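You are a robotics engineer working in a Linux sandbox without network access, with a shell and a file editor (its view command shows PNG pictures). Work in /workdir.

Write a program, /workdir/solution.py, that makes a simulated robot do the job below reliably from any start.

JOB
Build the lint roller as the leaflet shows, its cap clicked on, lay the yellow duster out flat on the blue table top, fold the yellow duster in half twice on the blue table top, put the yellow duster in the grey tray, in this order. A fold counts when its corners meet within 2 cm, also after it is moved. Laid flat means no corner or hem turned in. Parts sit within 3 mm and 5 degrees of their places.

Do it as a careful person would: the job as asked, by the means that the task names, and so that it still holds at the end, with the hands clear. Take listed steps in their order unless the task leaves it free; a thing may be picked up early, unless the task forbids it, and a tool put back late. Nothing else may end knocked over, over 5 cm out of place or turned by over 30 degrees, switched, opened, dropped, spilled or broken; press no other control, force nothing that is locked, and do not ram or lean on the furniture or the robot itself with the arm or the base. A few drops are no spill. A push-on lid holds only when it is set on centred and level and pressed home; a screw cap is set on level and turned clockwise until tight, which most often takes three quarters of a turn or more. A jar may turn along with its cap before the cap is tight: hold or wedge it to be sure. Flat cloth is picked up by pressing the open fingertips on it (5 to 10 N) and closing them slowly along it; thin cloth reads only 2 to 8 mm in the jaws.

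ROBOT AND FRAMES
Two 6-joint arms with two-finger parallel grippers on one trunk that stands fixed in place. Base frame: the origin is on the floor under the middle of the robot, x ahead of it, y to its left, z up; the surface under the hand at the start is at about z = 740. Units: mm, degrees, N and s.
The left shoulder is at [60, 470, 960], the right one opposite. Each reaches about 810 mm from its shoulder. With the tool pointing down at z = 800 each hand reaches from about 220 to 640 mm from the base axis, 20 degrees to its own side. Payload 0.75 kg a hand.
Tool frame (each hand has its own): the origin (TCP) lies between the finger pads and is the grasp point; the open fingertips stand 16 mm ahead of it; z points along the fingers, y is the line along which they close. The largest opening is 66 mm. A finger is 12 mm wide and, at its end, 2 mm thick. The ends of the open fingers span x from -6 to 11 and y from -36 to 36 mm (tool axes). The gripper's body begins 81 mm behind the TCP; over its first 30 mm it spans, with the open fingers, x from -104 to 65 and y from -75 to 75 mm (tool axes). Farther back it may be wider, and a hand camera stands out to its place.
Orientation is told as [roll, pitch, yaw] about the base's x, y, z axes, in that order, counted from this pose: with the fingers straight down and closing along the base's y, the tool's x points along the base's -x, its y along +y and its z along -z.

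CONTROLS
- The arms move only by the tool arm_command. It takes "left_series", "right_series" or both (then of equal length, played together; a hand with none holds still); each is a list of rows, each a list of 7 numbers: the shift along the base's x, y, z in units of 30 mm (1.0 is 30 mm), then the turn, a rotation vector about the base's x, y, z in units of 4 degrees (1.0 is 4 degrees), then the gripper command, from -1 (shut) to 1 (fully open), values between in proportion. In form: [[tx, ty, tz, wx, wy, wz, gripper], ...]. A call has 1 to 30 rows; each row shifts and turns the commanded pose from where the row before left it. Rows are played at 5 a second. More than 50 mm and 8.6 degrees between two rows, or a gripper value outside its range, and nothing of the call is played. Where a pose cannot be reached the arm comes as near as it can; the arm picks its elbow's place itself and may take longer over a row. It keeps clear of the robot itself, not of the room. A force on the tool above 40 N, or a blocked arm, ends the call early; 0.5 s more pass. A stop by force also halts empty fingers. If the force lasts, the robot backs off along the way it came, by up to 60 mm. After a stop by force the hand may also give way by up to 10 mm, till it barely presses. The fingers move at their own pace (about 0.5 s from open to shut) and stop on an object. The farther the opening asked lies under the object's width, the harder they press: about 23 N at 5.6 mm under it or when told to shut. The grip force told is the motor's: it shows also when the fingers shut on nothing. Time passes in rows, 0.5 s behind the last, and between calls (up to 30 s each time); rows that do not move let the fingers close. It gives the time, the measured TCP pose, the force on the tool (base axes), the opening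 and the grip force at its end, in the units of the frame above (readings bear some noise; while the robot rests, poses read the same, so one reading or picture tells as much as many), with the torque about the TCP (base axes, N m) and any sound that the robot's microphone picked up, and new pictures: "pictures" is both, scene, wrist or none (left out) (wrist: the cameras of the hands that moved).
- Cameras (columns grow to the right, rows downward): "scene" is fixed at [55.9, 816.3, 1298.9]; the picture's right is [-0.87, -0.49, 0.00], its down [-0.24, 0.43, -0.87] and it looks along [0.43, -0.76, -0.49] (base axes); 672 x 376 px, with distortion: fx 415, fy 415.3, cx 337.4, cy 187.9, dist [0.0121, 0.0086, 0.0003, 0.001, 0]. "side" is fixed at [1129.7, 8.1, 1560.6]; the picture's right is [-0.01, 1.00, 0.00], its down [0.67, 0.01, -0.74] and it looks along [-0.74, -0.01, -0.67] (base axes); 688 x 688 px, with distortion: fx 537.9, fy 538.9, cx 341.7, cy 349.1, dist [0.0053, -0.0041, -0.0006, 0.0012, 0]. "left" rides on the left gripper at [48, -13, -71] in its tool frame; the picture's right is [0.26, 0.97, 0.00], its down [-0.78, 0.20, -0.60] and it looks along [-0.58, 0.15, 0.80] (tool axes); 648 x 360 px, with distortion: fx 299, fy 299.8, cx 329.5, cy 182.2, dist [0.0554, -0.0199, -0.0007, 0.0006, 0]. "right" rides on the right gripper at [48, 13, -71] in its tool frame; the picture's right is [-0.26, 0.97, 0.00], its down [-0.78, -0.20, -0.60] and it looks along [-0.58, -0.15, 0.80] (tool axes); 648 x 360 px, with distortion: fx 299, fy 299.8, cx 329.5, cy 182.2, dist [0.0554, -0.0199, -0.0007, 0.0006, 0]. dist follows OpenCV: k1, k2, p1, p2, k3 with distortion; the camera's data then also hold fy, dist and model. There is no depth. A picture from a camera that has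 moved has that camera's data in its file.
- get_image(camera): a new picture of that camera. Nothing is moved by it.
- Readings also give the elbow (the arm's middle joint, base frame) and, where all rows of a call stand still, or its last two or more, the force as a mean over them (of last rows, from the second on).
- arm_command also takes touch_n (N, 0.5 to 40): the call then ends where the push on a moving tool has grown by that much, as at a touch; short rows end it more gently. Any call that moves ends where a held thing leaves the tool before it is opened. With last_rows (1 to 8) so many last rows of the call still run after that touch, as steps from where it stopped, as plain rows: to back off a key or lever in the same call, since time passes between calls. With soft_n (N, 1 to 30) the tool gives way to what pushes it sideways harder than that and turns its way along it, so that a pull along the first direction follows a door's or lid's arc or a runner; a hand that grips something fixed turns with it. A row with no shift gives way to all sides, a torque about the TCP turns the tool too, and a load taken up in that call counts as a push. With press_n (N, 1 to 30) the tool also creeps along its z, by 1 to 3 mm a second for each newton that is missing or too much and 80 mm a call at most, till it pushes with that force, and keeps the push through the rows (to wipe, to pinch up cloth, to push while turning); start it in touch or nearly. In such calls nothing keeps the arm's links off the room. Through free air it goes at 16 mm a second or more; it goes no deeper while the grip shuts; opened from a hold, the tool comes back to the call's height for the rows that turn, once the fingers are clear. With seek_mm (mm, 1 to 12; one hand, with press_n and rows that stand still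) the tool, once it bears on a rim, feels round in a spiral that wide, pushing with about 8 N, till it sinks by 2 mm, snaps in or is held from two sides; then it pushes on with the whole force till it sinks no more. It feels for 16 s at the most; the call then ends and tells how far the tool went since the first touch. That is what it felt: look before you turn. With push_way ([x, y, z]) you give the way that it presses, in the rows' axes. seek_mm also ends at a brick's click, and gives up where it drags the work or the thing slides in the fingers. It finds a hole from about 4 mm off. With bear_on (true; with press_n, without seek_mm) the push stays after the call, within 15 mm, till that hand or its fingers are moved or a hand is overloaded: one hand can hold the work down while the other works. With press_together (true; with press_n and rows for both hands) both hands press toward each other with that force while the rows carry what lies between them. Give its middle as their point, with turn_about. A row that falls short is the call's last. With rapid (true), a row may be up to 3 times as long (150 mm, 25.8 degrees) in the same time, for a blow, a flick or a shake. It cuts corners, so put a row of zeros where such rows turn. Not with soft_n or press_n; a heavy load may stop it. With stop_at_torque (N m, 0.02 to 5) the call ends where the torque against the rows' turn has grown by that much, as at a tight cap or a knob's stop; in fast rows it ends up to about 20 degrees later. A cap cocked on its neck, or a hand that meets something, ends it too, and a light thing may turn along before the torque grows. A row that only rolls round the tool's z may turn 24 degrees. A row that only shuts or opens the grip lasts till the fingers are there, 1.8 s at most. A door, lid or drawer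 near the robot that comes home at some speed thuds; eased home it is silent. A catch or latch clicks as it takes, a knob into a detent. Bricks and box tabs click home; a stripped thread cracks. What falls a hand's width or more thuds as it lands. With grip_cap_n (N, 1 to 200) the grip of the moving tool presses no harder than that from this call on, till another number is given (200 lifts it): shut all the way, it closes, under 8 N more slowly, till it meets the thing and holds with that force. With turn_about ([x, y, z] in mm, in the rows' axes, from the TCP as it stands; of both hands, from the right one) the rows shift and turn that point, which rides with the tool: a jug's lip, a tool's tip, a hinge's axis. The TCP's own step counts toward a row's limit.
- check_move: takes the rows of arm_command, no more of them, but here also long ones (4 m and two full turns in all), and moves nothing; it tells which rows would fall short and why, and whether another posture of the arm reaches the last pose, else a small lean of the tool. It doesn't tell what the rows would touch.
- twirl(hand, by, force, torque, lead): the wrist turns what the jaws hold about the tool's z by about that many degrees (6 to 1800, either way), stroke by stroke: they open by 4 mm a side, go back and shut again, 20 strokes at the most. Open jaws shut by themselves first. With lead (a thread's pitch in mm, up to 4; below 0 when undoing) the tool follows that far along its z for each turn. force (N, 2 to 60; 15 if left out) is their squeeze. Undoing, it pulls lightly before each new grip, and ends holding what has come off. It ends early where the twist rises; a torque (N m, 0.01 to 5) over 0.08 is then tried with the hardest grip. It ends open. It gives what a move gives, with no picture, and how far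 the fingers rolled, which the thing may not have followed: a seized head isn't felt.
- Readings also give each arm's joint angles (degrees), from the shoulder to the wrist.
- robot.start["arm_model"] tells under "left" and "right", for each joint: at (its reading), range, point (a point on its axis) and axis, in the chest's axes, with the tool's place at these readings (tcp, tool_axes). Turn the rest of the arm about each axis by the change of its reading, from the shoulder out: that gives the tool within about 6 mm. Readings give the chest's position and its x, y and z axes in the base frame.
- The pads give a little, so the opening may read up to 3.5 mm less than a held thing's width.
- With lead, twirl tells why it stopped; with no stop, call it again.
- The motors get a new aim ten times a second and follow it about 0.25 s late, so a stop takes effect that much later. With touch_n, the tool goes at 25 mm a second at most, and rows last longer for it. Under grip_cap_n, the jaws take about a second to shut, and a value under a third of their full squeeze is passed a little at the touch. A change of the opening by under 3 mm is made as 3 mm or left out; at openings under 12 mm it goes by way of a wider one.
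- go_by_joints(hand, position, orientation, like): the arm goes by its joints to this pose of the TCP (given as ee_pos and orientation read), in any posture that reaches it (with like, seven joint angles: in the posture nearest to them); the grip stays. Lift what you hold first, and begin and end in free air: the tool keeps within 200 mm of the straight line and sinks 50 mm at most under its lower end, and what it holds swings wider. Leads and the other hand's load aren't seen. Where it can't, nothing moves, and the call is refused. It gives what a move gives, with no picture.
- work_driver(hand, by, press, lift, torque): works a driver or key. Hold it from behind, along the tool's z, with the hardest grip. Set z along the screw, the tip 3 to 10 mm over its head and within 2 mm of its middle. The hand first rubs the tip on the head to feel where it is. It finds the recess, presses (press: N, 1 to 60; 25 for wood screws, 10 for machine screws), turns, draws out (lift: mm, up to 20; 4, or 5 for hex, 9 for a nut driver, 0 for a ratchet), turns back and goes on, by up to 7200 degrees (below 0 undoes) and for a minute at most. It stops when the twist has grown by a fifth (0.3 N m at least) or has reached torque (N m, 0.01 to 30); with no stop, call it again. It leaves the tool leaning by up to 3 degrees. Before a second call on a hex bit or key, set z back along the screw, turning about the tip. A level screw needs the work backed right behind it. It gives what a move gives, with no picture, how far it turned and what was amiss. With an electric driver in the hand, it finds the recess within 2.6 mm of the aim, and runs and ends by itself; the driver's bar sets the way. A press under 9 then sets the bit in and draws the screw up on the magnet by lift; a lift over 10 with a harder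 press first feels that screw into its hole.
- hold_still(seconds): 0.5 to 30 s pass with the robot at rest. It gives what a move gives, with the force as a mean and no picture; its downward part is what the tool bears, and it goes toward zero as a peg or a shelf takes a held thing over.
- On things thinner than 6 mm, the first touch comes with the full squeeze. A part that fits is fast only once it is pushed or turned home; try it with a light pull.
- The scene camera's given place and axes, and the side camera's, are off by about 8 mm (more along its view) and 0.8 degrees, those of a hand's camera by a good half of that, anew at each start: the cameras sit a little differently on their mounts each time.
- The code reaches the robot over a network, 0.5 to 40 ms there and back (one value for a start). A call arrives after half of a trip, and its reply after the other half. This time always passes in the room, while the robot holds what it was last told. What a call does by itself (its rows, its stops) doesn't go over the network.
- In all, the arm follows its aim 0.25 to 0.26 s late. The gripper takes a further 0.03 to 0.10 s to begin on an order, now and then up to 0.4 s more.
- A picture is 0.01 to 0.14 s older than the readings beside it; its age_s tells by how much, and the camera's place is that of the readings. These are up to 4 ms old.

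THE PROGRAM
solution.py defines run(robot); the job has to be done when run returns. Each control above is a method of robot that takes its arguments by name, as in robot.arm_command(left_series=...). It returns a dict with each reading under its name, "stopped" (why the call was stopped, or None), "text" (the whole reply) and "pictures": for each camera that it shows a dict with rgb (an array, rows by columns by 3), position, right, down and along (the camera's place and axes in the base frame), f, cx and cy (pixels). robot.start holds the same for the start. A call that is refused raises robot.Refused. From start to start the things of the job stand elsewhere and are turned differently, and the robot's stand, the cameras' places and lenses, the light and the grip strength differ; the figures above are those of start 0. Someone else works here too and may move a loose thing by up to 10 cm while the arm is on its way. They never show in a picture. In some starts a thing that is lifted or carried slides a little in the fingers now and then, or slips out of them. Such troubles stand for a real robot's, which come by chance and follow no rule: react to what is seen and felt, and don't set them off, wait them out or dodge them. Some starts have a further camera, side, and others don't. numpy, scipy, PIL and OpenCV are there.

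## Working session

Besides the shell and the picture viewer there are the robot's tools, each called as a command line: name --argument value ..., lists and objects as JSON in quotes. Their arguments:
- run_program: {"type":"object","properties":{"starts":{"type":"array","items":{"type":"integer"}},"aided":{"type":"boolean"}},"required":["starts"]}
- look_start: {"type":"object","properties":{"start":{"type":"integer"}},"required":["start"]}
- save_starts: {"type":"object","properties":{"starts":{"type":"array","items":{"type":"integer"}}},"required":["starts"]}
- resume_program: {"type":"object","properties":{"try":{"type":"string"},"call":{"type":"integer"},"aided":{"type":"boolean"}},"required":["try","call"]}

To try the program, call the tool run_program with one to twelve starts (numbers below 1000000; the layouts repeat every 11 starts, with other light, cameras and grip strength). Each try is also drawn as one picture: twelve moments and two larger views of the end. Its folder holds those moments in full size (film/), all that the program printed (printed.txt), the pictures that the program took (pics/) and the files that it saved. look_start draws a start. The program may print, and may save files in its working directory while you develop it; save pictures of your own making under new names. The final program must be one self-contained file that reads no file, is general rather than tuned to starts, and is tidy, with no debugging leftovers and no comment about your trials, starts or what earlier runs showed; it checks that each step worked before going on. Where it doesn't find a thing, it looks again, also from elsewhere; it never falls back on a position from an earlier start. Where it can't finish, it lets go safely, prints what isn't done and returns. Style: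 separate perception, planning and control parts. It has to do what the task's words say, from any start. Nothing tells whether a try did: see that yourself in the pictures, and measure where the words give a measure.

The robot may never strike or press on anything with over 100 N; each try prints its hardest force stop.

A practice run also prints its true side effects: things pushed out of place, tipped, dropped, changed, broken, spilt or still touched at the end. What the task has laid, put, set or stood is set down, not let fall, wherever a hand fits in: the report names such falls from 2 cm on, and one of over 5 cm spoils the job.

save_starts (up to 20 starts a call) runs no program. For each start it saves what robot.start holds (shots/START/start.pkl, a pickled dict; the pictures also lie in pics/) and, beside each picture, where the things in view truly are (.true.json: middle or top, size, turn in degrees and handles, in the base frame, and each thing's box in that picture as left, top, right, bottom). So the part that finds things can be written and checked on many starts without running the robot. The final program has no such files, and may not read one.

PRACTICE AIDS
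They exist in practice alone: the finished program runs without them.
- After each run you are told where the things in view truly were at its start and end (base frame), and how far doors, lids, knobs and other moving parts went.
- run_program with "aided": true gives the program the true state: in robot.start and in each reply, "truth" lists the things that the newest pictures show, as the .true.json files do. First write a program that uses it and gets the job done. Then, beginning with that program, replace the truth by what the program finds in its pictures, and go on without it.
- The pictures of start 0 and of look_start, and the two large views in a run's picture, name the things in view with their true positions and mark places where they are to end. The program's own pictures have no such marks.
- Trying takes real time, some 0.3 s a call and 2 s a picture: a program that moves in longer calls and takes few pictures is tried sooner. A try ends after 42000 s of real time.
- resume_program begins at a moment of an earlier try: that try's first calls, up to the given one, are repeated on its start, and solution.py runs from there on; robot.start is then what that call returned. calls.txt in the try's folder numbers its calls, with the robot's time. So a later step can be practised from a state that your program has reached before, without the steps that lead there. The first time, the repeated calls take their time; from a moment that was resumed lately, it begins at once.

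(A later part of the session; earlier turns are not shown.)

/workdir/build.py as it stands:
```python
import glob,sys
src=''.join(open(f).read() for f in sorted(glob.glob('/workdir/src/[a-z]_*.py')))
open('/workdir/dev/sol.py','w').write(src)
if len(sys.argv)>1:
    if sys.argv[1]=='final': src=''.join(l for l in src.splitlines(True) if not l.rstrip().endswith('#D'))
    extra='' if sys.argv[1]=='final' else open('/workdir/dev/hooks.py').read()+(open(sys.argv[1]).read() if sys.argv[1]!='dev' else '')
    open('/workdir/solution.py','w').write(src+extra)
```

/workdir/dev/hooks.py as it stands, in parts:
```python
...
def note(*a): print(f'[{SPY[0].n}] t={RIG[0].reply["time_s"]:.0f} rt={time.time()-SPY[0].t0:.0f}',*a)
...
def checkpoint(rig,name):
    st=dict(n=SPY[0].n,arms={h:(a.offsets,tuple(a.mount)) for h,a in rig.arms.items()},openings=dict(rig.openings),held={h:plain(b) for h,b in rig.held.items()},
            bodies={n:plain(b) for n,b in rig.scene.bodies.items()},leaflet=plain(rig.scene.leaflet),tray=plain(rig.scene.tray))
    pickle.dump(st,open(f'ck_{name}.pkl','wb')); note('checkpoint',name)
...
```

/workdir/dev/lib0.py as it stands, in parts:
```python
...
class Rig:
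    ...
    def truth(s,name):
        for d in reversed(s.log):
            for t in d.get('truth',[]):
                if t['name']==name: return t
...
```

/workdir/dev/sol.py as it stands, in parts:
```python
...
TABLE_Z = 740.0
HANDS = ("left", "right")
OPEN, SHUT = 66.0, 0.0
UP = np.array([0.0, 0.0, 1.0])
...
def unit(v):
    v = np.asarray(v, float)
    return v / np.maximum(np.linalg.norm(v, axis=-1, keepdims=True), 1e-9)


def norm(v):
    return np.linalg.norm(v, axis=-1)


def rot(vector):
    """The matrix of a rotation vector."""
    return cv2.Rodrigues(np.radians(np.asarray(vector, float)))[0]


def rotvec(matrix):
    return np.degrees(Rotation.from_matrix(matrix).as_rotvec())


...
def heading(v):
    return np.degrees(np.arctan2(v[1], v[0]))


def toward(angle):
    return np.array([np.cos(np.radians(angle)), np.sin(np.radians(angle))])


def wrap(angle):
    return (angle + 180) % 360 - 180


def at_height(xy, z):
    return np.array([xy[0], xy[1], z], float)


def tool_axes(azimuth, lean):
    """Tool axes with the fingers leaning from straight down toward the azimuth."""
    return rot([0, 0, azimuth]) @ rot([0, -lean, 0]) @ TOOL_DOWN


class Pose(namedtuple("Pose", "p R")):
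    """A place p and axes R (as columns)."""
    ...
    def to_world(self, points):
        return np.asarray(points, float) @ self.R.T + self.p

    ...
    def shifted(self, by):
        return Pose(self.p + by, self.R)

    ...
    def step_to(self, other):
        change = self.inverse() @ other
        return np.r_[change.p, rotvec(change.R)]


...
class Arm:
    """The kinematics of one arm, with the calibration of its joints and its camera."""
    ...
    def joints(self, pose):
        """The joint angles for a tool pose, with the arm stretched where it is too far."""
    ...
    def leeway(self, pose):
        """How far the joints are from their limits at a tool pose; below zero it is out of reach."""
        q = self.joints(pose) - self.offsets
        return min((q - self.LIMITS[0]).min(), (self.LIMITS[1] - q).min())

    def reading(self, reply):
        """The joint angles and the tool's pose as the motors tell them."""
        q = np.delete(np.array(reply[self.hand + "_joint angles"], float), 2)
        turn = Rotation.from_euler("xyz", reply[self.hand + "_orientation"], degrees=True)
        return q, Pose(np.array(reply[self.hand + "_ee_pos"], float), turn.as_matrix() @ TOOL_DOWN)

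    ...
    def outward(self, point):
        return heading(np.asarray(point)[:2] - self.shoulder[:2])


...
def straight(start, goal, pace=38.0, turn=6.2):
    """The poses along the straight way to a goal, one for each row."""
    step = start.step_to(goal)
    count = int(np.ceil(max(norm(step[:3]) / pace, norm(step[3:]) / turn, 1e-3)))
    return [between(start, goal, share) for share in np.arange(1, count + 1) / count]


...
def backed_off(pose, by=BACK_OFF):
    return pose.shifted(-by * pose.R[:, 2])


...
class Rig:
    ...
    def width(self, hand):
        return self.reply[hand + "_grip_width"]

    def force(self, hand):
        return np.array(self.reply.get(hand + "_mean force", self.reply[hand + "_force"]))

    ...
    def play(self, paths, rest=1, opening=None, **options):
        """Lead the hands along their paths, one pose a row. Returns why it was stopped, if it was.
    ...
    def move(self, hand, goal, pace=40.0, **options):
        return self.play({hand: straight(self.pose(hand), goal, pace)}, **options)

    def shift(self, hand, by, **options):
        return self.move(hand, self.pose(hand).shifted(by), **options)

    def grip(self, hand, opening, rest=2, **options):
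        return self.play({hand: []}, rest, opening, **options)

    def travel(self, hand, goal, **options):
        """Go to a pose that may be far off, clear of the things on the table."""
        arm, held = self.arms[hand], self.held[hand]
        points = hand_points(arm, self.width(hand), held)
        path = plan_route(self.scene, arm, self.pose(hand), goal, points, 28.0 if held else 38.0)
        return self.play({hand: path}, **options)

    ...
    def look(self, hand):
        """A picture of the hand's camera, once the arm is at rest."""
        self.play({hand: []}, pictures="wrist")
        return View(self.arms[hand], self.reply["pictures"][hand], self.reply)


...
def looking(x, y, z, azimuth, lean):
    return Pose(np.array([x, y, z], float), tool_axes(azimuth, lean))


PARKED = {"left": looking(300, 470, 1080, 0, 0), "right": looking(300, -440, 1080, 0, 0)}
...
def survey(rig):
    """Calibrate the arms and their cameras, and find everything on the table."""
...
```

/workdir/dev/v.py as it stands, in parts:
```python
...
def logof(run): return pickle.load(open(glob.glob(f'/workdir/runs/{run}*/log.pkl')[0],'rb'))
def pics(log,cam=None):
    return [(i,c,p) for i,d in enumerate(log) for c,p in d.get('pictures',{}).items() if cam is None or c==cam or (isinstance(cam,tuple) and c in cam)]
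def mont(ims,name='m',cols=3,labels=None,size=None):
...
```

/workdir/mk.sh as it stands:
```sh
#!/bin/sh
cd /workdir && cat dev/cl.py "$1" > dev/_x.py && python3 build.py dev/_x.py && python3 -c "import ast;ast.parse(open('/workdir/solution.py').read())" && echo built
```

run_program --starts '[0,3,5,8]' --aided true

```text
start 0: the program ran to its end; ended at 103 s after 55 calls; force stops 0; side effects: lr duster is still touched; picture: runs/018_start0/film.png
truly, at the start (base frame, mm): roller drum middle [359.0, 143.0, 784.0], turned 127.0 degrees; bearing ring middle [234.0, 122.0, 746.0], turned 3.0 degrees; fresh lint roll middle [332.0, 284.0, 790.0], turned -126.0 degrees; roller cover middle [460.0, 396.0, 802.0], turned -13.0 degrees; roller end cap middle [259.0, 361.0, 749.0], turned 2.0 degrees; yellow duster middle [444.0, -84.0, 762.0], its own corners [[485.0, 10.0, 771.0], [437.0, -81.0, 741.0], [375.0, -159.0, 743.0], [514.0, -82.0, 759.0]], 18% lying open; blue table top top [560.0, -45.0, 740.0], turned -90.0 degrees; tray top [390.0, -390.0, 744.0], turned -90.0 degrees; lint roller handle middle [490.0, 225.0, 849.0], turned -90.0 degrees; grey tray middle [390.0, -390.0, 755.0], turned -90.0 degrees; leaflet middle [701.0, 298.0, 873.0], turned -74.0 degrees
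truly, at the end (base frame, mm): roller drum middle [359.0, 143.0, 784.0], turned 127.0 degrees; bearing ring middle [234.0, 122.0, 746.0], turned 3.0 degrees; fresh lint roll middle [332.0, 284.0, 790.0], turned -126.0 degrees; roller cover middle [460.0, 396.0, 802.0], turned -13.0 degrees; roller end cap middle [259.0, 361.0, 749.0], turned 2.0 degrees; yellow duster middle [322.0, -139.0, 758.0], its own corners [[263.0, -120.0, 811.0], [321.0, -124.0, 742.0], [519.0, -189.0, 742.0], [400.0, -62.0, 741.0]], 31% lying open; blue table top top [560.0, -45.0, 740.0], turned -90.0 degrees; tray top [390.0, -390.0, 744.0], turned -90.0 degrees; lint roller handle middle [490.0, 225.0, 849.0], turned -90.0 degrees; grey tray middle [390.0, -390.0, 755.0], turned -90.0 degrees

start 3: the program ran to its end; ended at 100 s after 48 calls; force stops 0; side effects: lr duster is still touched; picture: runs/018_start3/film.png
truly, at the start (base frame, mm): roller drum middle [322.0, 169.0, 784.0], turned -48.0 degrees; bearing ring middle [306.0, 338.0, 746.0], turned -147.0 degrees; fresh lint roll middle [402.0, 222.0, 790.0], turned 15.0 degrees; roller cover middle [610.0, 371.0, 802.0], turned -35.0 degrees; roller end cap middle [212.0, 192.0, 749.0], turned 137.0 degrees; yellow duster middle [517.0, -117.0, 762.0], its own corners [[605.0, -31.0, 768.0], [506.0, -91.0, 741.0], [398.0, -151.0, 741.0], [585.0, -128.0, 768.0]], 20% lying open; blue table top top [560.0, -45.0, 740.0], turned -90.0 degrees; tray top [390.0, -390.0, 744.0], turned -90.0 degrees; lint roller handle middle [490.0, 225.0, 849.0], turned -90.0 degrees; grey tray middle [390.0, -390.0, 755.0], turned -90.0 degrees
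truly, at the end (base frame, mm): roller drum middle [322.0, 169.0, 784.0], turned -48.0 degrees; bearing ring middle [306.0, 338.0, 746.0], turned -147.0 degrees; fresh lint roll middle [402.0, 222.0, 790.0], turned 15.0 degrees; roller cover middle [610.0, 371.0, 802.0], turned -35.0 degrees; roller end cap middle [212.0, 192.0, 749.0], turned 137.0 degrees; yellow duster middle [445.0, -101.0, 759.0], its own corners [[501.0, -115.0, 742.0], [495.0, -116.0, 791.0], [236.0, -132.0, 778.0], [416.0, -120.0, 741.0]], 25% lying open; blue table top top [560.0, -45.0, 740.0], turned -90.0 degrees; tray top [390.0, -390.0, 744.0], turned -90.0 degrees; lint roller handle middle [490.0, 225.0, 849.0], turned -90.0 degrees; grey tray middle [390.0, -390.0, 755.0], turned -90.0 degrees

start 5: the program ran to its end; ended at 80 s after 40 calls; force stops 0; side effects: none; picture: runs/018_start5/film.png
truly, at the start (base frame, mm): roller drum middle [413.0, 390.0, 784.0], turned 163.0 degrees; bearing ring middle [302.0, 156.0, 746.0], turned 130.0 degrees; fresh lint roll middle [336.0, 308.0, 790.0], turned -88.0 degrees; roller cover middle [456.0, 469.0, 802.0], turned -41.0 degrees; roller end cap middle [225.0, 356.0, 749.0], turned 158.0 degrees; yellow duster middle [383.0, -14.0, 761.0], its own corners [[452.0, 73.0, 748.0], [373.0, -22.0, 741.0], [281.0, -45.0, 742.0], [448.0, -35.0, 749.0]], 18% lying open; blue table top top [510.0, 5.0, 740.0], turned -90.0 degrees; tray top [340.0, -340.0, 744.0], turned -90.0 degrees; lint roller handle middle [440.0, 275.0, 849.0], turned -90.0 degrees; leaflet middle [637.0, 366.0, 873.0], turned -99.0 degrees; grey tray middle [340.0, -340.0, 755.0], turned -90.0 degrees
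truly, at the end (base frame, mm): roller drum middle [413.0, 390.0, 784.0], turned 163.0 degrees; bearing ring middle [302.0, 156.0, 746.0], turned 130.0 degrees; fresh lint roll middle [336.0, 308.0, 790.0], turned -88.0 degrees; roller cover middle [456.0, 469.0, 802.0], turned -41.0 degrees; roller end cap middle [225.0, 356.0, 749.0], turned 158.0 degrees; yellow duster middle [380.0, -10.0, 760.0], its own corners [[453.0, 73.0, 748.0], [373.0, -22.0, 741.0], [274.0, -27.0, 741.0], [447.0, -38.0, 751.0]], 18% lying open; tray top [340.0, -340.0, 744.0], turned -90.0 degrees; grey tray middle [340.0, -340.0, 755.0], turned -90.0 degrees; lint roller handle middle [440.0, 275.0, 849.0], turned -90.0 degrees; leaflet middle [637.0, 366.0, 873.0], turned -99.0 degrees

start 8: the program ran to its end; ended at 98 s after 49 calls; force stops 0; side effects: lr duster is still touched; picture: runs/018_start8/film.png
truly, at the start (base frame, mm): roller drum middle [483.0, 105.0, 784.0], turned 107.0 degrees; bearing ring middle [421.0, 382.0, 746.0], turned 118.0 degrees; fresh lint roll middle [259.0, 358.0, 790.0], turned 22.0 degrees; roller cover middle [397.0, 261.0, 802.0], turned -131.0 degrees; roller end cap middle [393.0, 124.0, 749.0], turned -100.0 degrees; yellow duster middle [448.0, -138.0, 758.0], its own corners [[474.0, -24.0, 763.0], [438.0, -124.0, 741.0], [386.0, -263.0, 741.0], [515.0, -126.0, 773.0]], 18% lying open; blue table top top [560.0, -95.0, 740.0], turned -90.0 degrees; tray top [390.0, -440.0, 744.0], turned -90.0 degrees; lint roller handle middle [490.0, 175.0, 849.0], turned -90.0 degrees
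truly, at the end (base frame, mm): roller drum middle [483.0, 105.0, 784.0], turned 107.0 degrees; bearing ring middle [421.0, 382.0, 746.0], turned 118.0 degrees; fresh lint roll middle [259.0, 358.0, 790.0], turned 22.0 degrees; roller cover middle [397.0, 261.0, 802.0], turned -131.0 degrees; roller end cap middle [393.0, 124.0, 749.0], turned -100.0 degrees; yellow duster middle [334.0, -164.0, 764.0], its own corners [[264.0, -132.0, 823.0], [364.0, -150.0, 761.0], [540.0, -198.0, 741.0], [443.0, -118.0, 748.0]], 27% lying open; blue table top top [560.0, -95.0, 740.0], turned -90.0 degrees; tray top [390.0, -440.0, 744.0], turned -90.0 degrees; lint roller handle middle [490.0, 175.0, 849.0], turned -90.0 degrees; grey tray middle [390.0, -440.0, 755.0], turned -90.0 degrees
```

```bash
cd /workdir && for s in 0 3 5 8; do echo == $s; cut -c1-200 runs/018_start$s/out.txt; done; cat >> dev/v.py <<'E'
def film(runs,cams=('side',),after=32,cols=4,size=(380,320),crop=(130,250,510,570),sel=None):
    ims=[];lab=[]
    for r in runs:
        log=logof(r); P=[(log[i]['n'],c,p) for i,c,p in pics(log,cams) if log[i]['n']>after]
        if sel is not None: P=[P[k] for k in sel if -len(P)<=k<len(P)]
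        for n,c,p in P:
            im=np.asarray(p['rgb'])
            if c=='side': im=im[crop[1]:crop[3],crop[0]:crop[2]]
            elif c!='scene': im=im[::-1,::-1]
            ims.append(cv2.resize(im,size,interpolation=cv2.INTER_AREA)); lab.append(f'{r.split("start")[-1]}:{n}{c[0]}')
        while len(runs)>1 and len(ims)%cols: ims.append(np.zeros_like(ims[0])); lab.append('')
    mont(ims,cols=cols,labels=lab)
E
cd dev && python3 -c "
from v import *
film(['018_start0','018_start3','018_start8'],sel=(1,2,3,5),crop=(100,100,500,520),size=(360,378))"
```

```text
== 0
[32] t=55 rt=58 checkpoint survey
[33] t=55 rt=65 cloth [[485, 10, 771], [437, -81, 741], [375, -159, 743], [514, -82, 759]] open 0.18 top 802.0 {}
[33] t=55 rt=65 stance right [473.8 -15.7] (np.float64(66.43460412941803), 14)
[40] t=80 rt=125 pinch right [0.5 0.1 6. ] [1.4 6.6 6.2] [-3.9  0.6 12.1] w 3.7
[41] t=80 rt=126 cloth [[488, 1, 769], [437, -82, 741], [375, -160, 741], [509, -82, 760]] open 0.18 top 802.0 {}
[43] t=83 rt=146 cloth [[490, -57, 1063], [453, -87, 910], [453, -74, 741], [403, -7, 765]] open 0.1 top 1065.0 {}
[45] t=89 rt=185 cloth [[265, -107, 824], [320, -124, 742], [519, -189, 743], [401, -63, 741]] open 0.3 top 828.0 {}
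[45] t=89 rt=185 checkpoint laid
[48] t=93 rt=222 cloth [[264, -108, 823], [320, -124, 742], [519, -189, 743], [401, -63, 741]] open 0.3 top 827.0 {}
[48] t=93 rt=222 stance left [380.6 -82.1] (np.float64(-46.87174496528877), 20)
[55] t=103 rt=295 pinch left [ 17.   13.  112.9] [ 14.1  14.1 113.2] [  5.7  12.9 127.3] w 0.0
== 3
[32] t=54 rt=63 checkpoint survey
[33] t=54 rt=70 cloth [[605, -31, 768], [506, -91, 741], [398, -151, 741], [585, -128, 768]] open 0.2 top 804.0 {}
[33] t=54 rt=70 stance right [ 424.9 -143.3] (np.float64(15.945395900922854), 0)
[40] t=87 rt=149 pinch right [-2.6 -1.8  1.6] [-3.7  1.2  1.5] [-4.8 -0.5 17. ] w 1.9
[41] t=87 rt=150 cloth [[605, -31, 767], [506, -91, 741], [400, -134, 749], [586, -128, 767]] open 0.2 top 801.0 {}
[43] t=90 rt=163 cloth [[543, -93, 743], [490, -39, 800], [435, -91, 1074], [456, -111, 749]] open 0.09 top 1099.0 {}
[45] t=96 rt=186 cloth [[501, -115, 742], [511, -116, 795], [236, -132, 779], [416, -120, 741]] open 0.24 top 803.0 {}
[45] t=96 rt=186 checkpoint laid
[48] t=100 rt=205 cloth [[501, -115, 742], [495, -116, 791], [236, -132, 778], [416, -120, 741]] open 0.25 top 803.0 {}
[48] t=100 rt=205 stance left [ 468.2 -108. ] None
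Traceback (most recent call last):
  File "solution.py", line 1376, in run
    try: main(rig,spy)
         ~~~~^^^^^^^^^
  File "solution.py", line 1456, in main
    pose,azl,lean=stance(rig,L,c[j,:2]+28*d,[h,h+180,h+90,h-90])
                  ~~~~~~^^^^^^^^^^^^^^^^^^^^^^^^^^^^^^^^^^^^^^^^
  File "solution.py", line 1436, in stance
    return best[1:]
           ~~~~^^^^
TypeError: 'NoneType' object is not subscriptable
== 5
[32] t=56 rt=64 checkpoint survey
[33] t=56 rt=71 cloth [[452, 73, 748], [373, -22, 741], [281, -45, 742], [448, -35, 749]] open 0.18 top 799.0 {}
[33] t=56 rt=71 stance right [307.8 -36.9] (np.float64(16.905158098635653), 0)
[40] t=80 rt=113 pinch right [0.5 1.4 4.7] [0.6 1.  4.4] [-1.6 -1.1 18.7] w 0.0
== 8
[32] t=55 rt=65 checkpoint survey
[33] t=55 rt=73 cloth [[474, -24, 763], [438, -124, 741], [386, -263, 741], [515, -126, 773]] open 0.18 top 798.0 {}
[33] t=55 rt=73 stance right [467.8 -51.3] (np.float64(77.15229514128232), 4)
[40] t=83 rt=154 pinch right [5.4 5.1 5.5] [7.6 7.4 5.6] [ 1.1  0.7 11. ] w 3.3
[41] t=83 rt=156 cloth [[478, -22, 770], [442, -119, 741], [386, -263, 741], [512, -125, 779]] open 0.18 top 800.0 {}
[43] t=85 rt=165 cloth [[476, -18, 970], [460, -55, 783], [384, -202, 741], [516, -123, 796]] open 0.15 top 977.0 {}
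[46] t=93 rt=200 cloth [[264, -132, 824], [364, -150, 761], [540, -198, 741], [443, -118, 748]] open 0.27 top 832.0 {}
[46] t=93 rt=200 checkpoint laid
[49] t=98 rt=230 cloth [[264, -132, 823], [364, -150, 761], [540, -198, 741], [443, -118, 748]] open 0.27 top 832.0 {}
[49] t=98 rt=230 stance left [ 417.2 -128.9] None
Traceback (most recent call last):
  File "solution.py", line 1376, in run
    try: main(rig,spy)
         ~~~~^^^^^^^^^
  File "solution.py", line 1456, in main
    pose,azl,lean=stance(rig,L,c[j,:2]+28*d,[h,h+180,h+90,h-90])
                  ~~~~~~^^^^^^^^^^^^^^^^^^^^^^^^^^^^^^^^^^^^^^^^
  File "solution.py", line 1436, in stance
    return best[1:]
           ~~~~^^^^
TypeError: 'NoneType' object is not subscriptable
```

View /workdir/view/m.png

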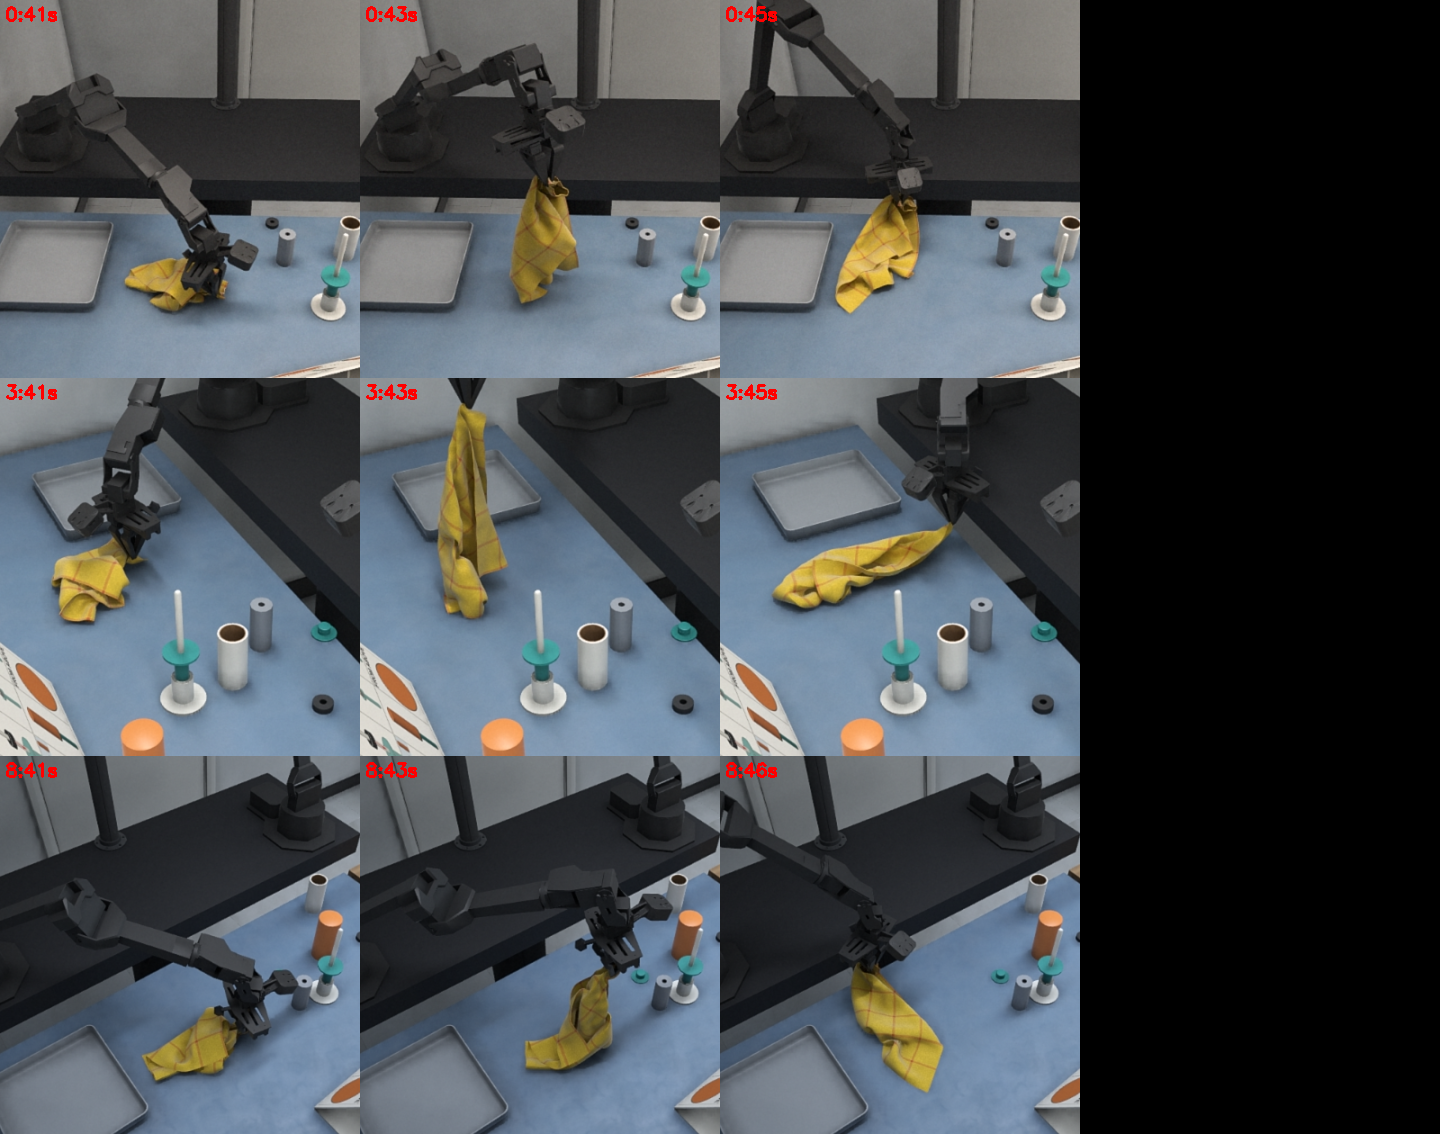

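```bash
cd /workdir/dev && grep -n "" ../runs/018_start8/calls.txt | sed -n 41,46p | cut -c1-300; python3 - <<'E'
from v import *; import sol
for r in ('018_start0','018_start3','018_start8'):
    log=logof(r); a=sol.Arm('right')
    d0,d=log[41],log[42]
    q,p=a.reading(d0); print(r,'t',d0['time_s'],d['time_s'],'end q',a.reading(d)[0],d['right_ee_pos'],len(d['kw']['right_series']))
    for i,row in enumerate(d['kw']['right_series'][:16]):
        p=sol.Pose(p.p+30*np.array(row[:3]),sol.rot(4*np.array(row[3:6]))@p.R)
        if i>5: print('  ',i,p.p,a.joints(p),round(a.leeway(p),1))
E
```

```text
41:41 83.2 s get_image
42:42 85.0 s arm_command
43:43 85.0 s get_image
44:44 91.6 s arm_command
45:45 92.7 s arm_command
46:46 92.7 s get_imageTraceback (most recent call last):
  File "<stdin>", line 5, in <module>
  File "/workdir/dev/sol.py", line 164, in reading
    q = np.delete(np.array(reply[self.hand + "_joint angles"], float), 2)
                           ~~~~~^^^^^^^^^^^^^^^^^^^^^^^^^^^^^
KeyError: 'right_joint angles'
```

```bash
cd /workdir/dev && python3 - <<'E'
from v import *; import sol
for r in ('018_start0','018_start3','018_start8'):
    log=logof(r); a=sol.Arm('right')
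    d0,d=log[40],log[42]
    q,p=a.reading(d0); print(r,'t',d0['time_s'],d['time_s'],'end q',a.reading(d)[0],d['right_ee_pos'],len(d['kw']['right_series']))
    for i,row in enumerate(d['kw']['right_series'][:15]):
        p=sol.Pose(p.p+30*np.array(row[:3]),sol.rot(4*np.array(row[3:6]))@p.R)
        if i>4: print('  ',i,p.p,a.joints(p),round(a.leeway(p),1))
print(log[0]['arm_model']['right'])
E
```

```text
018_start0 t 79.6 82.6 end q [ 46.7  48.3  14.7  -3.5 102.7   4.3] [466.6, -56.0, 1058.2] 23
   5 [468.7  -8.9 954. ] [ 49.2  51.6  29.1  -2.4  85.5 -21.3] 7.1
   6 [470.1 -24.9 977.1] [ 48.1  47.4  32.7  -2.4  86.  -16. ] 10.7
   7 [467.8 -34.8 996. ] [ 47.6  44.6  34.3  -2.2  87.  -10.7] 12.3
   8 [ 465.8  -44.8 1014.8] [47.1 42.2 35.1 -2.2 88.4 -5.5] 13.1
   9 [ 463.8  -54.9 1033.7] [46.6 40.1 35.2 -2.2 90.3 -0.2] 13.2
   10 [ 462.8  -63.9 1057.8] [46.  38.4 33.6 -2.2 92.5  5.1] 11.6
   11 [ 460.6  -74.2 1076.6] [45.4 37.2 32.1 -2.2 95.2 10.3] 10.1
   12 [ 458.3  -84.4 1095.4] [44.9 36.4 29.7 -2.2 98.3 15.5] 7.7
   13 [ 456.   -94.7 1114.1] [ 44.3  36.4  25.8  -2.2 102.2  20.8] 3.8
   14 [ 464.8  -96.3 1132.2] [43.6 34.2 27.  -2.6 98.3 19.9] 5.0
018_start3 t 86.8 89.8 end q [ 43.1  42.   16.2   0.5 106.   24.1] [463.1, -89.7, 1109.2] 20
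   5 [ 425.8 -133.   965.9] [42.6 27.4 68.9  0.1 81.4 26.8] 38.6
   6 [ 431.  -124.6  996.5] [42.9 26.9 64.   0.1 84.  26.2] 37.0
   7 [ 436.9 -115.5 1018.8] [43.2 28.1 58.   0.1 87.  25.7] 34.0
   8 [ 442.5 -106.8 1049.1] [43.5 29.1 50.7  0.1 90.5 25.1] 28.7
   9 [ 448.   -98.1 1079.4] [43.7 31.5 41.1  0.1 94.9 24.6] 19.1
   10 [ 453.3  -89.3 1109.6] [ 44.   37.1  25.3   0.2 102.3  24. ] 3.3
   11 [ 464.2  -96.7 1136.7] [42.8 34.1 26.3 -0.1 98.6 23.3] 4.3
   12 [ 473.2  -97.5 1165.4] [42.1 32.2 25.4 -0.3 94.9 22.6] 3.4
   13 [ 481.8  -98.7 1188.7] [41.4 30.6 25.2 -0.2 91.  21.9] 3.2
   14 [ 490.2  -99.7 1211.8] [40.7 29.3 24.9  0.  87.1 21.3] 2.9
018_start8 t 83.2 85.0 end q [ 46.7  57.3  15.5  -2.   99.7 -30.4] [474.7, -40.2, 962.5] 25
   5 [465.7 -40.6 954.2] [ 47.3  53.7  24.   -2.   96.4 -30.1] 2.0
   6 [467.6 -55.7 973.6] [ 46.1  49.3  28.7  -2.   95.9 -24.9] 6.7
   7 [465.7 -65.3 988.6] [ 45.6  46.5  31.2  -1.8  96.3 -19.8] 9.2
   8 [ 464.3  -74.9 1003.7] [ 45.   44.   32.8  -1.8  97.  -14.6] 10.8
   9 [ 462.9  -84.5 1018.8] [44.4 41.9 33.8 -1.8 98.  -9.5] 11.8
   10 [ 461.4  -94.1 1033.8] [43.8 40.  34.2 -1.8 99.3 -4.4] 12.2
   11 [ 461.2 -102.5 1053.8] [ 43.1  38.5  33.3  -1.8 100.9   0.7] 11.3
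   12 [ 459.7 -112.3 1068.8] [ 42.5  37.1  32.6  -1.8 102.8   5.7] 10.6
   13 [ 458.1 -122.  1083.8] [ 41.8  36.1  31.4  -1.8 104.9  10.8] 9.4
   14 [ 456.4 -131.7 1098.9] [ 41.1  35.5  29.4  -1.8 107.5  15.8] 7.4
{'at': [60.67, 17.95, 0.0, 62.63, 0.04, 100.69, 60.32], 'range': [[-175.0, 175.0], [-104.0, 70.0], [0.0, 0.0], [2.0, 178.0], [-175.0, 175.0], [-105.0, 126.0], [-175.0, 175.0]], 'point': [[60.0, -470.0, -48.1], [60.0, -470.0, 0.0], [60.0, -470.0, 0.0], [133.1, -340.0, 267.0], [229.7, -168.0, 299.7], [278.0, -82.0, 316.1], [276.8, -84.0, 211.4]], 'axis': [[0.0, 0.0, 1.0], [-0.8718, 0.4899, 0.0], [0.0, 0.0, 0.0], [-0.8718, 0.4899, 0.0], [0.4833, 0.86, 0.1635], [-0.8718, 0.4898, 0.0007], [-0.0115, -0.0191, -0.9998]], 'slides': [False, False, False, False, False, False, False], 'tcp': [275.8, -85.8, 116.4], 'tool_axes': [[-0.9999, -0.0052, 0.0108], [-0.0054, 0.9998, -0.019], [-0.0107, -0.0191, -0.9998]]}
```

```bash
cd /workdir && cat > dev/cl.py <<'E'


TIP = np.array([3.9, 0.0, 15.4])
def tip_pose(point, axes): return Pose(np.asarray(point,float) - axes @ TIP, axes)
def tip(rig,hand): return rig.pose(hand).to_world(TIP)
def stretch_of(arm,pose): return norm(pose.p - arm.HAND*pose.R[:,2] - arm.shoulder)

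def reaching(arm, point, azimuth, lean=0.0):
    """Tip pose in the air, tipped outward as little as reach asks."""
    side = np.r_[toward(arm.outward(point) - 90), 0]
    for tilt in np.arange(0, 86, 0.5):
        pose = tip_pose(point, rot(tilt * side) @ tool_axes(azimuth, lean))
        if stretch_of(arm,pose) < 575 and arm.joints(pose)[4] < 116: return pose
    print('   UNREACHABLE',arm.hand,point); return pose

def standing(arm, point, azimuth):
    for lean in sorted(range(-20, 46, 2), key=abs):
        pose = tip_pose(point, tool_axes(azimuth, lean))
        if arm.leeway(pose) > 4 and stretch_of(arm,pose) < 585: return pose, lean
    return None, None

def lead(rig, ways, pace=25.0, **options):
    """ways: hand -> list of (x, y, z, azimuth, lean); rig.at holds the last of these."""
    paths = {h: [] for h in ways}; n=len(list(ways.values())[0])
    last={h:np.r_[tip(rig,h),rig.at[h][3:]] for h in ways}
    for k in range(n):
        goal={h:np.array(ways[h][k],float) for h in ways}
        count=1
        while True:
            part={h:[reaching(rig.arms[h],s[:3],*s[3:]) for s in np.linspace(last[h],goal[h],count+1)] for h in ways}
            steps=np.array([a.step_to(b) for p in part.values() for a,b in zip(p,p[1:])])
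            need=max(norm(steps[:,:3]).max()/pace,norm(steps[:,3:]).max()/6.0)
            if need<=1.02 or count>60: break
            count=int(np.ceil(count*need))
        for h in ways:
            if k==0:
                off=part[h][0].R.T@rig.pose(h).R; part[h]=[tip_pose(p.to_world(TIP),p.R@rot(rotvec(off)*max(0,1-i/max(count,1)))) for i,p in enumerate(part[h])]
            paths[h]+=part[h][1:]; last[h]=goal[h]
    rig.at.update(last)
    r=rig.play(paths, **options)
    for h in ways:
        if norm(tip(rig,h)-last[h][:3])>25: note('SHORT',h,tip(rig,h),last[h],rig.reply['text'][:300])
    return r

def duster(rig,cam='side',tag=''):
    rig.robot.get_image(camera=cam); t=SPY[0].truth['duster']
    note(tag,[[int(x) for x in c] for c in t['own_corners']],'open',t['lies_open'],'top',t['top_z'],{k:v for k,v in t.items() if k not in('name','centre','corners','top_z','own_corners','lies_open')} or '')
    return np.array(t['own_corners'])

def pinch(rig, hand, xy, azs, opening=40, press=7, rows=8):
    best=None
    for az in azs:
        pose,lean=standing(rig.arms[hand],at_height(xy,TABLE_Z),az)
        if pose is None: continue
        cost=abs(lean)+0.15*abs(wrap(az-rig.arms[hand].outward(xy)))
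        if best is None or cost<best[0]: best=cost,pose,wrap(az),lean
    if best is None: note('no stance',hand,xy); return False
    _,pose,az,lean=best
    rig.travel(hand, pose.shifted(60*UP), opening=opening)
    for h in (25,12,5): rig.move(hand, pose.shifted(h*UP), pace=15, rest=0)
    rig.grip(hand, opening, rest=5, press_n=press, push_way=[0,0,-1], grip_cap_n=200, pictures='wrist')
    a=tip(rig,hand)-pose.to_world(TIP)
    rig.grip(hand, (opening, 0), rest=rows, press_n=press, push_way=[0,0,-1])
    rig.shift(hand, 30*UP, pace=8, pictures='wrist')
    note('pinch',hand,xy,round(az),lean,a,tip(rig,hand)-pose.to_world(TIP),'w',rig.width(hand))
    rig.at[hand]=np.r_[tip(rig,hand),az,lean]
    return rig.width(hand)>0.8
def START(): return int(os.getcwd().split('start')[-1])
def release(rig,hands,opening=40,rows=6):
    rig.play({h:[] for h in hands},rows,(0,opening),pictures='wrist'); rig.play({h:straight(rig.pose(h),backed_off(rig.pose(h),70),15) for h in hands})
def park(rig):
    for h in HANDS: rig.travel(h,PARKED[h],opening=OPEN)
E
cat > dev/x_c2.py <<'E'
def main(rig,spy):
    L,R=HANDS; rig.at={}
    survey(rig); checkpoint(rig,'survey'); hx,hy=rig.scene.bodies['stand'].pose.p[:2]
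    x0=max(hx-150,320); yt=min(hy-80,110)
    for attempt in range(3):
        c=duster(rig,tag='heap'); m=np.array(spy.truth['duster']['centre'])
        k=int(np.argmin(c[:,1])); d=unit((m-c[k])[:2]); h=heading(d)
        if pinch(rig,R,c[k,:2]+(28+8*attempt)*d,[h,h+180,h+90,h-90]): break
        park(rig)
    p=rig.at[R]
    lead(rig,{R:[[*p[:2],950,p[3],0],[x0,yt-130,1120,50,0],[x0,yt-40,1215,55,0]]},pace=35,rest=4); duster(rig,tag='hang')
    lead(rig,{R:[[x0,yt,1165,55,0],[x0,yt-90,1020,50,0],[x0,yt-230,900,45,0],[x0,yt-400,820,45,0]]}); c=duster(rig,tag='laid'); checkpoint(rig,'laid')
    rig.travel(L,looking(x0-20,yt+40,1030,-85,0)); rig.look(L)
    a,b=c[k,:2],c[(k+2)%4,:2]; n=unit(b-a)[::-1]*[1,-1]
    j=max(((k+1)%4,(k+3)%4),key=lambda j:abs((c[j,:2]-a)@n))
    for attempt in range(3):
        c=duster(rig); m=np.array(spy.truth['duster']['centre']); d=unit(unit(a-c[j,:2])+unit(b-c[j,:2])*0.6+0.3*unit(m[:2]-c[j,:2])); h=heading(d)
        if pinch(rig,L,c[j,:2]+(25+8*attempt)*d,[h,h+180,h+90,h-90]): break
    checkpoint(rig,'two')
    yc=min(0,hy-275); xn=max(hx-265,220)
    def go(*spots,**o): lead(rig,{h:[[x,yc+s*w,z,az*-s,0] for x,z,w,az in spots] for h,s in ((L,1),(R,-1))},**o)
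    lead(rig,{h:[[*rig.at[h][:2],900,*rig.at[h][3:]]] for h in HANDS})
    go((340,1000,110,30),(300,1100,115,30),rest=3); duster(rig,tag='two')
    for w in range(120,175,6):
        go((300,1100,w,30),rest=0); got=norm(tip(rig,L)-tip(rig,R)); note(w,round(got),rig.force(L),rig.force(R),rig.width(L),rig.width(R))
        if got<2*w-9: break
    w=got/2-2; go((300,1100,w,30)); duster(rig,tag='spread'); checkpoint(rig,'spread')
    go((xn,1060,w,30),(xn+20,1000,w,30),(xn+140,860,w,30),(xn+250,790,w,30),(xn+320,755,w,30)); duster(rig,tag='down')
    release(rig,HANDS); park(rig); c=duster(rig,tag='flat1'); checkpoint(rig,'flat1')
    near=sorted([i for i in range(4) if i not in (k,j)],key=lambda i:-c[i,1])
    hem=unit(c[near[0],:2]-c[near[1],:2]); fw=np.array([hem[1],-hem[0]]); az=heading(fw)
    for h,i,s in ((L,near[0],1),(R,near[1],-1)):
        if not pinch(rig,h,c[i,:2]+12*fw-s*24*hem,[az],opening=34): return
    w=norm(tip(rig,L)-tip(rig,R))/2-8
    lead(rig,{h:[[*rig.at[h][:2]+[60,0],900,*rig.at[h][3:]]] for h in HANDS})
    go((xn+220,1020,w,0),(xn+300,1085,w,0),rest=3); duster(rig,tag='hang2')
    go((xn+345,1050,w,0),(xn+320,990,w,0),(xn+200,860,w,0),(xn+90,790,w,0),(xn+12,752,w,0)); duster(rig,tag='down2')
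    release(rig,HANDS); park(rig); c=duster(rig,tag='flat2'); checkpoint(rig,'flat2')
E
./mk.sh dev/x_c2.py
```

```text
built
```

run_program --starts '[0,3,5,8]' --aided true

```text
start 0: the program ran to its end; ended at 100 s after 49 calls; force stops 0; side effects: lr duster is still touched; picture: runs/019_start0/film.png
truly, at the start (base frame, mm): roller drum middle [359.0, 143.0, 784.0], turned 127.0 degrees; bearing ring middle [234.0, 122.0, 746.0], turned 3.0 degrees; fresh lint roll middle [332.0, 284.0, 790.0], turned -126.0 degrees; roller cover middle [460.0, 396.0, 802.0], turned -13.0 degrees; roller end cap middle [259.0, 361.0, 749.0], turned 2.0 degrees; yellow duster middle [444.0, -84.0, 762.0], its own corners [[485.0, 10.0, 771.0], [437.0, -81.0, 741.0], [375.0, -159.0, 743.0], [514.0, -82.0, 759.0]], 18% lying open; blue table top top [560.0, -45.0, 740.0], turned -90.0 degrees; tray top [390.0, -390.0, 744.0], turned -90.0 degrees; lint roller handle middle [490.0, 225.0, 849.0], turned -90.0 degrees; grey tray middle [390.0, -390.0, 755.0], turned -90.0 degrees; leaflet middle [701.0, 298.0, 873.0], turned -74.0 degrees
truly, at the end (base frame, mm): roller drum middle [359.0, 143.0, 784.0], turned 127.0 degrees; bearing ring middle [234.0, 122.0, 746.0], turned 3.0 degrees; fresh lint roll middle [332.0, 284.0, 790.0], turned -126.0 degrees; roller cover middle [460.0, 396.0, 802.0], turned -13.0 degrees; roller end cap middle [259.0, 361.0, 749.0], turned 2.0 degrees; yellow duster middle [341.0, -176.0, 772.0], its own corners [[326.0, 2.0, 741.0], [386.0, -56.0, 745.0], [237.0, -223.0, 742.0], [348.0, -190.0, 741.0]], 27% lying open; blue table top top [560.0, -45.0, 740.0], turned -90.0 degrees; tray top [390.0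, -390.0, 744.0], turned -90.0 degrees; grey tray middle [390.0, -390.0, 755.0], turned -90.0 degrees; lint roller handle middle [490.0, 225.0, 849.0], turned -90.0 degrees

start 3: the program ran to its end; ended at 181 s after 92 calls; force stops 0; side effects: none; picture: runs/019_start3/film.png
truly, at the start (base frame, mm): roller drum middle [322.0, 169.0, 784.0], turned -48.0 degrees; bearing ring middle [306.0, 338.0, 746.0], turned -147.0 degrees; fresh lint roll middle [402.0, 222.0, 790.0], turned 15.0 degrees; roller cover middle [610.0, 371.0, 802.0], turned -35.0 degrees; roller end cap middle [212.0, 192.0, 749.0], turned 137.0 degrees; yellow duster middle [517.0, -117.0, 762.0], its own corners [[605.0, -31.0, 768.0], [506.0, -91.0, 741.0], [398.0, -151.0, 741.0], [585.0, -128.0, 768.0]], 20% lying open; blue table top top [560.0, -45.0, 740.0], turned -90.0 degrees; tray top [390.0, -390.0, 744.0], turned -90.0 degrees; lint roller handle middle [490.0, 225.0, 849.0], turned -90.0 degrees; grey tray middle [390.0, -390.0, 755.0], turned -90.0 degrees
truly, at the end (base frame, mm): roller drum middle [322.0, 169.0, 784.0], turned -48.0 degrees; bearing ring middle [306.0, 338.0, 746.0], turned -147.0 degrees; fresh lint roll middle [402.0, 222.0, 790.0], turned 15.0 degrees; roller cover middle [610.0, 371.0, 802.0], turned -35.0 degrees; roller end cap middle [212.0, 192.0, 749.0], turned 137.0 degrees; yellow duster middle [511.0, -136.0, 751.0], its own corners [[561.0, 91.0, 747.0], [396.0, -178.0, 741.0], [414.0, -142.0, 742.0], [568.0, -245.0, 741.0]], 31% lying open; blue table top top [560.0, -45.0, 740.0], turned -90.0 degrees; tray top [390.0, -390.0, 744.0], turned -90.0 degrees; grey tray middle [390.0, -390.0, 755.0],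 turned -90.0 degrees; lint roller handle middle [490.0, 225.0, 849.0], turned -90.0 degrees

start 5: the program ran to its end; ended at 115 s after 59 calls; force stops 0; side effects: lr duster is still touched; picture: runs/019_start5/film.png
truly, at the start (base frame, mm): roller drum middle [413.0, 390.0, 784.0], turned 163.0 degrees; bearing ring middle [302.0, 156.0, 746.0], turned 130.0 degrees; fresh lint roll middle [336.0, 308.0, 790.0], turned -88.0 degrees; roller cover middle [456.0, 469.0, 802.0], turned -41.0 degrees; roller end cap middle [225.0, 356.0, 749.0], turned 158.0 degrees; yellow duster middle [383.0, -14.0, 761.0], its own corners [[452.0, 73.0, 748.0], [373.0, -22.0, 741.0], [281.0, -45.0, 742.0], [448.0, -35.0, 749.0]], 18% lying open; blue table top top [510.0, 5.0, 740.0], turned -90.0 degrees; tray top [340.0, -340.0, 744.0], turned -90.0 degrees; lint roller handle middle [440.0, 275.0, 849.0], turned -90.0 degrees; leaflet middle [637.0, 366.0, 873.0], turned -99.0 degrees; grey tray middle [340.0, -340.0, 755.0], turned -90.0 degrees
truly, at the end (base frame, mm): roller drum middle [413.0, 390.0, 784.0], turned 163.0 degrees; bearing ring middle [302.0, 156.0, 746.0], turned 130.0 degrees; fresh lint roll middle [336.0, 308.0, 790.0], turned -88.0 degrees; roller cover middle [456.0, 469.0, 802.0], turned -41.0 degrees; roller end cap middle [225.0, 356.0, 749.0], turned 158.0 degrees; yellow duster middle [290.0, -259.0, 793.0], its own corners [[318.0, -121.0, 741.0], [352.0, -211.0, 768.0], [239.0, -297.0, 746.0], [332.0, -320.0, 805.0]], 23% lying open; blue table top top [510.0, 5.0, 740.0], turned -90.0 degrees; grey tray middle [340.0, -340.0, 755.0], turned -90.0 degrees; lint roller handle middle [440.0, 275.0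, 849.0], turned -90.0 degrees; leaflet middle [637.0, 366.0, 873.0], turned -99.0 degrees

start 8: the program ran to its end; ended at 195 s after 94 calls; force stops 0; side effects: none; picture: runs/019_start8/film.png
truly, at the start (base frame, mm): roller drum middle [483.0, 105.0, 784.0], turned 107.0 degrees; bearing ring middle [421.0, 382.0, 746.0], turned 118.0 degrees; fresh lint roll middle [259.0, 358.0, 790.0], turned 22.0 degrees; roller cover middle [397.0, 261.0, 802.0], turned -131.0 degrees; roller end cap middle [393.0, 124.0, 749.0], turned -100.0 degrees; yellow duster middle [448.0, -138.0, 758.0], its own corners [[474.0, -24.0, 763.0], [438.0, -124.0, 741.0], [386.0, -263.0, 741.0], [515.0, -126.0, 773.0]], 18% lying open; blue table top top [560.0, -95.0, 740.0], turned -90.0 degrees; tray top [390.0, -440.0, 744.0], turned -90.0 degrees; lint roller handle middle [490.0, 175.0, 849.0], turned -90.0 degrees
truly, at the end (base frame, mm): roller drum middle [483.0, 109.0, 784.0], turned 106.0 degrees; bearing ring middle [421.0, 382.0, 746.0], turned 118.0 degrees; fresh lint roll middle [259.0, 358.0, 790.0], turned 22.0 degrees; roller cover middle [397.0, 261.0, 802.0], turned -131.0 degrees; roller end cap middle [393.0, 124.0, 749.0], turned -100.0 degrees; yellow duster middle [370.0, -88.0, 750.0], its own corners [[221.0, 45.0, 741.0], [483.0, -16.0, 741.0], [228.0, -225.0, 746.0], [394.0, -97.0, 741.0]], 41% lying open; blue table top top [560.0, -95.0, 740.0], turned -90.0 degrees; tray top [390.0, -440.0, 744.0], turned -90.0 degrees; grey tray middle [390.0, -440.0, 755.0], turned -90.0 degrees; lint roller handle middle [490.0, 175.0, 849.0], turned -90.0 degrees
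```

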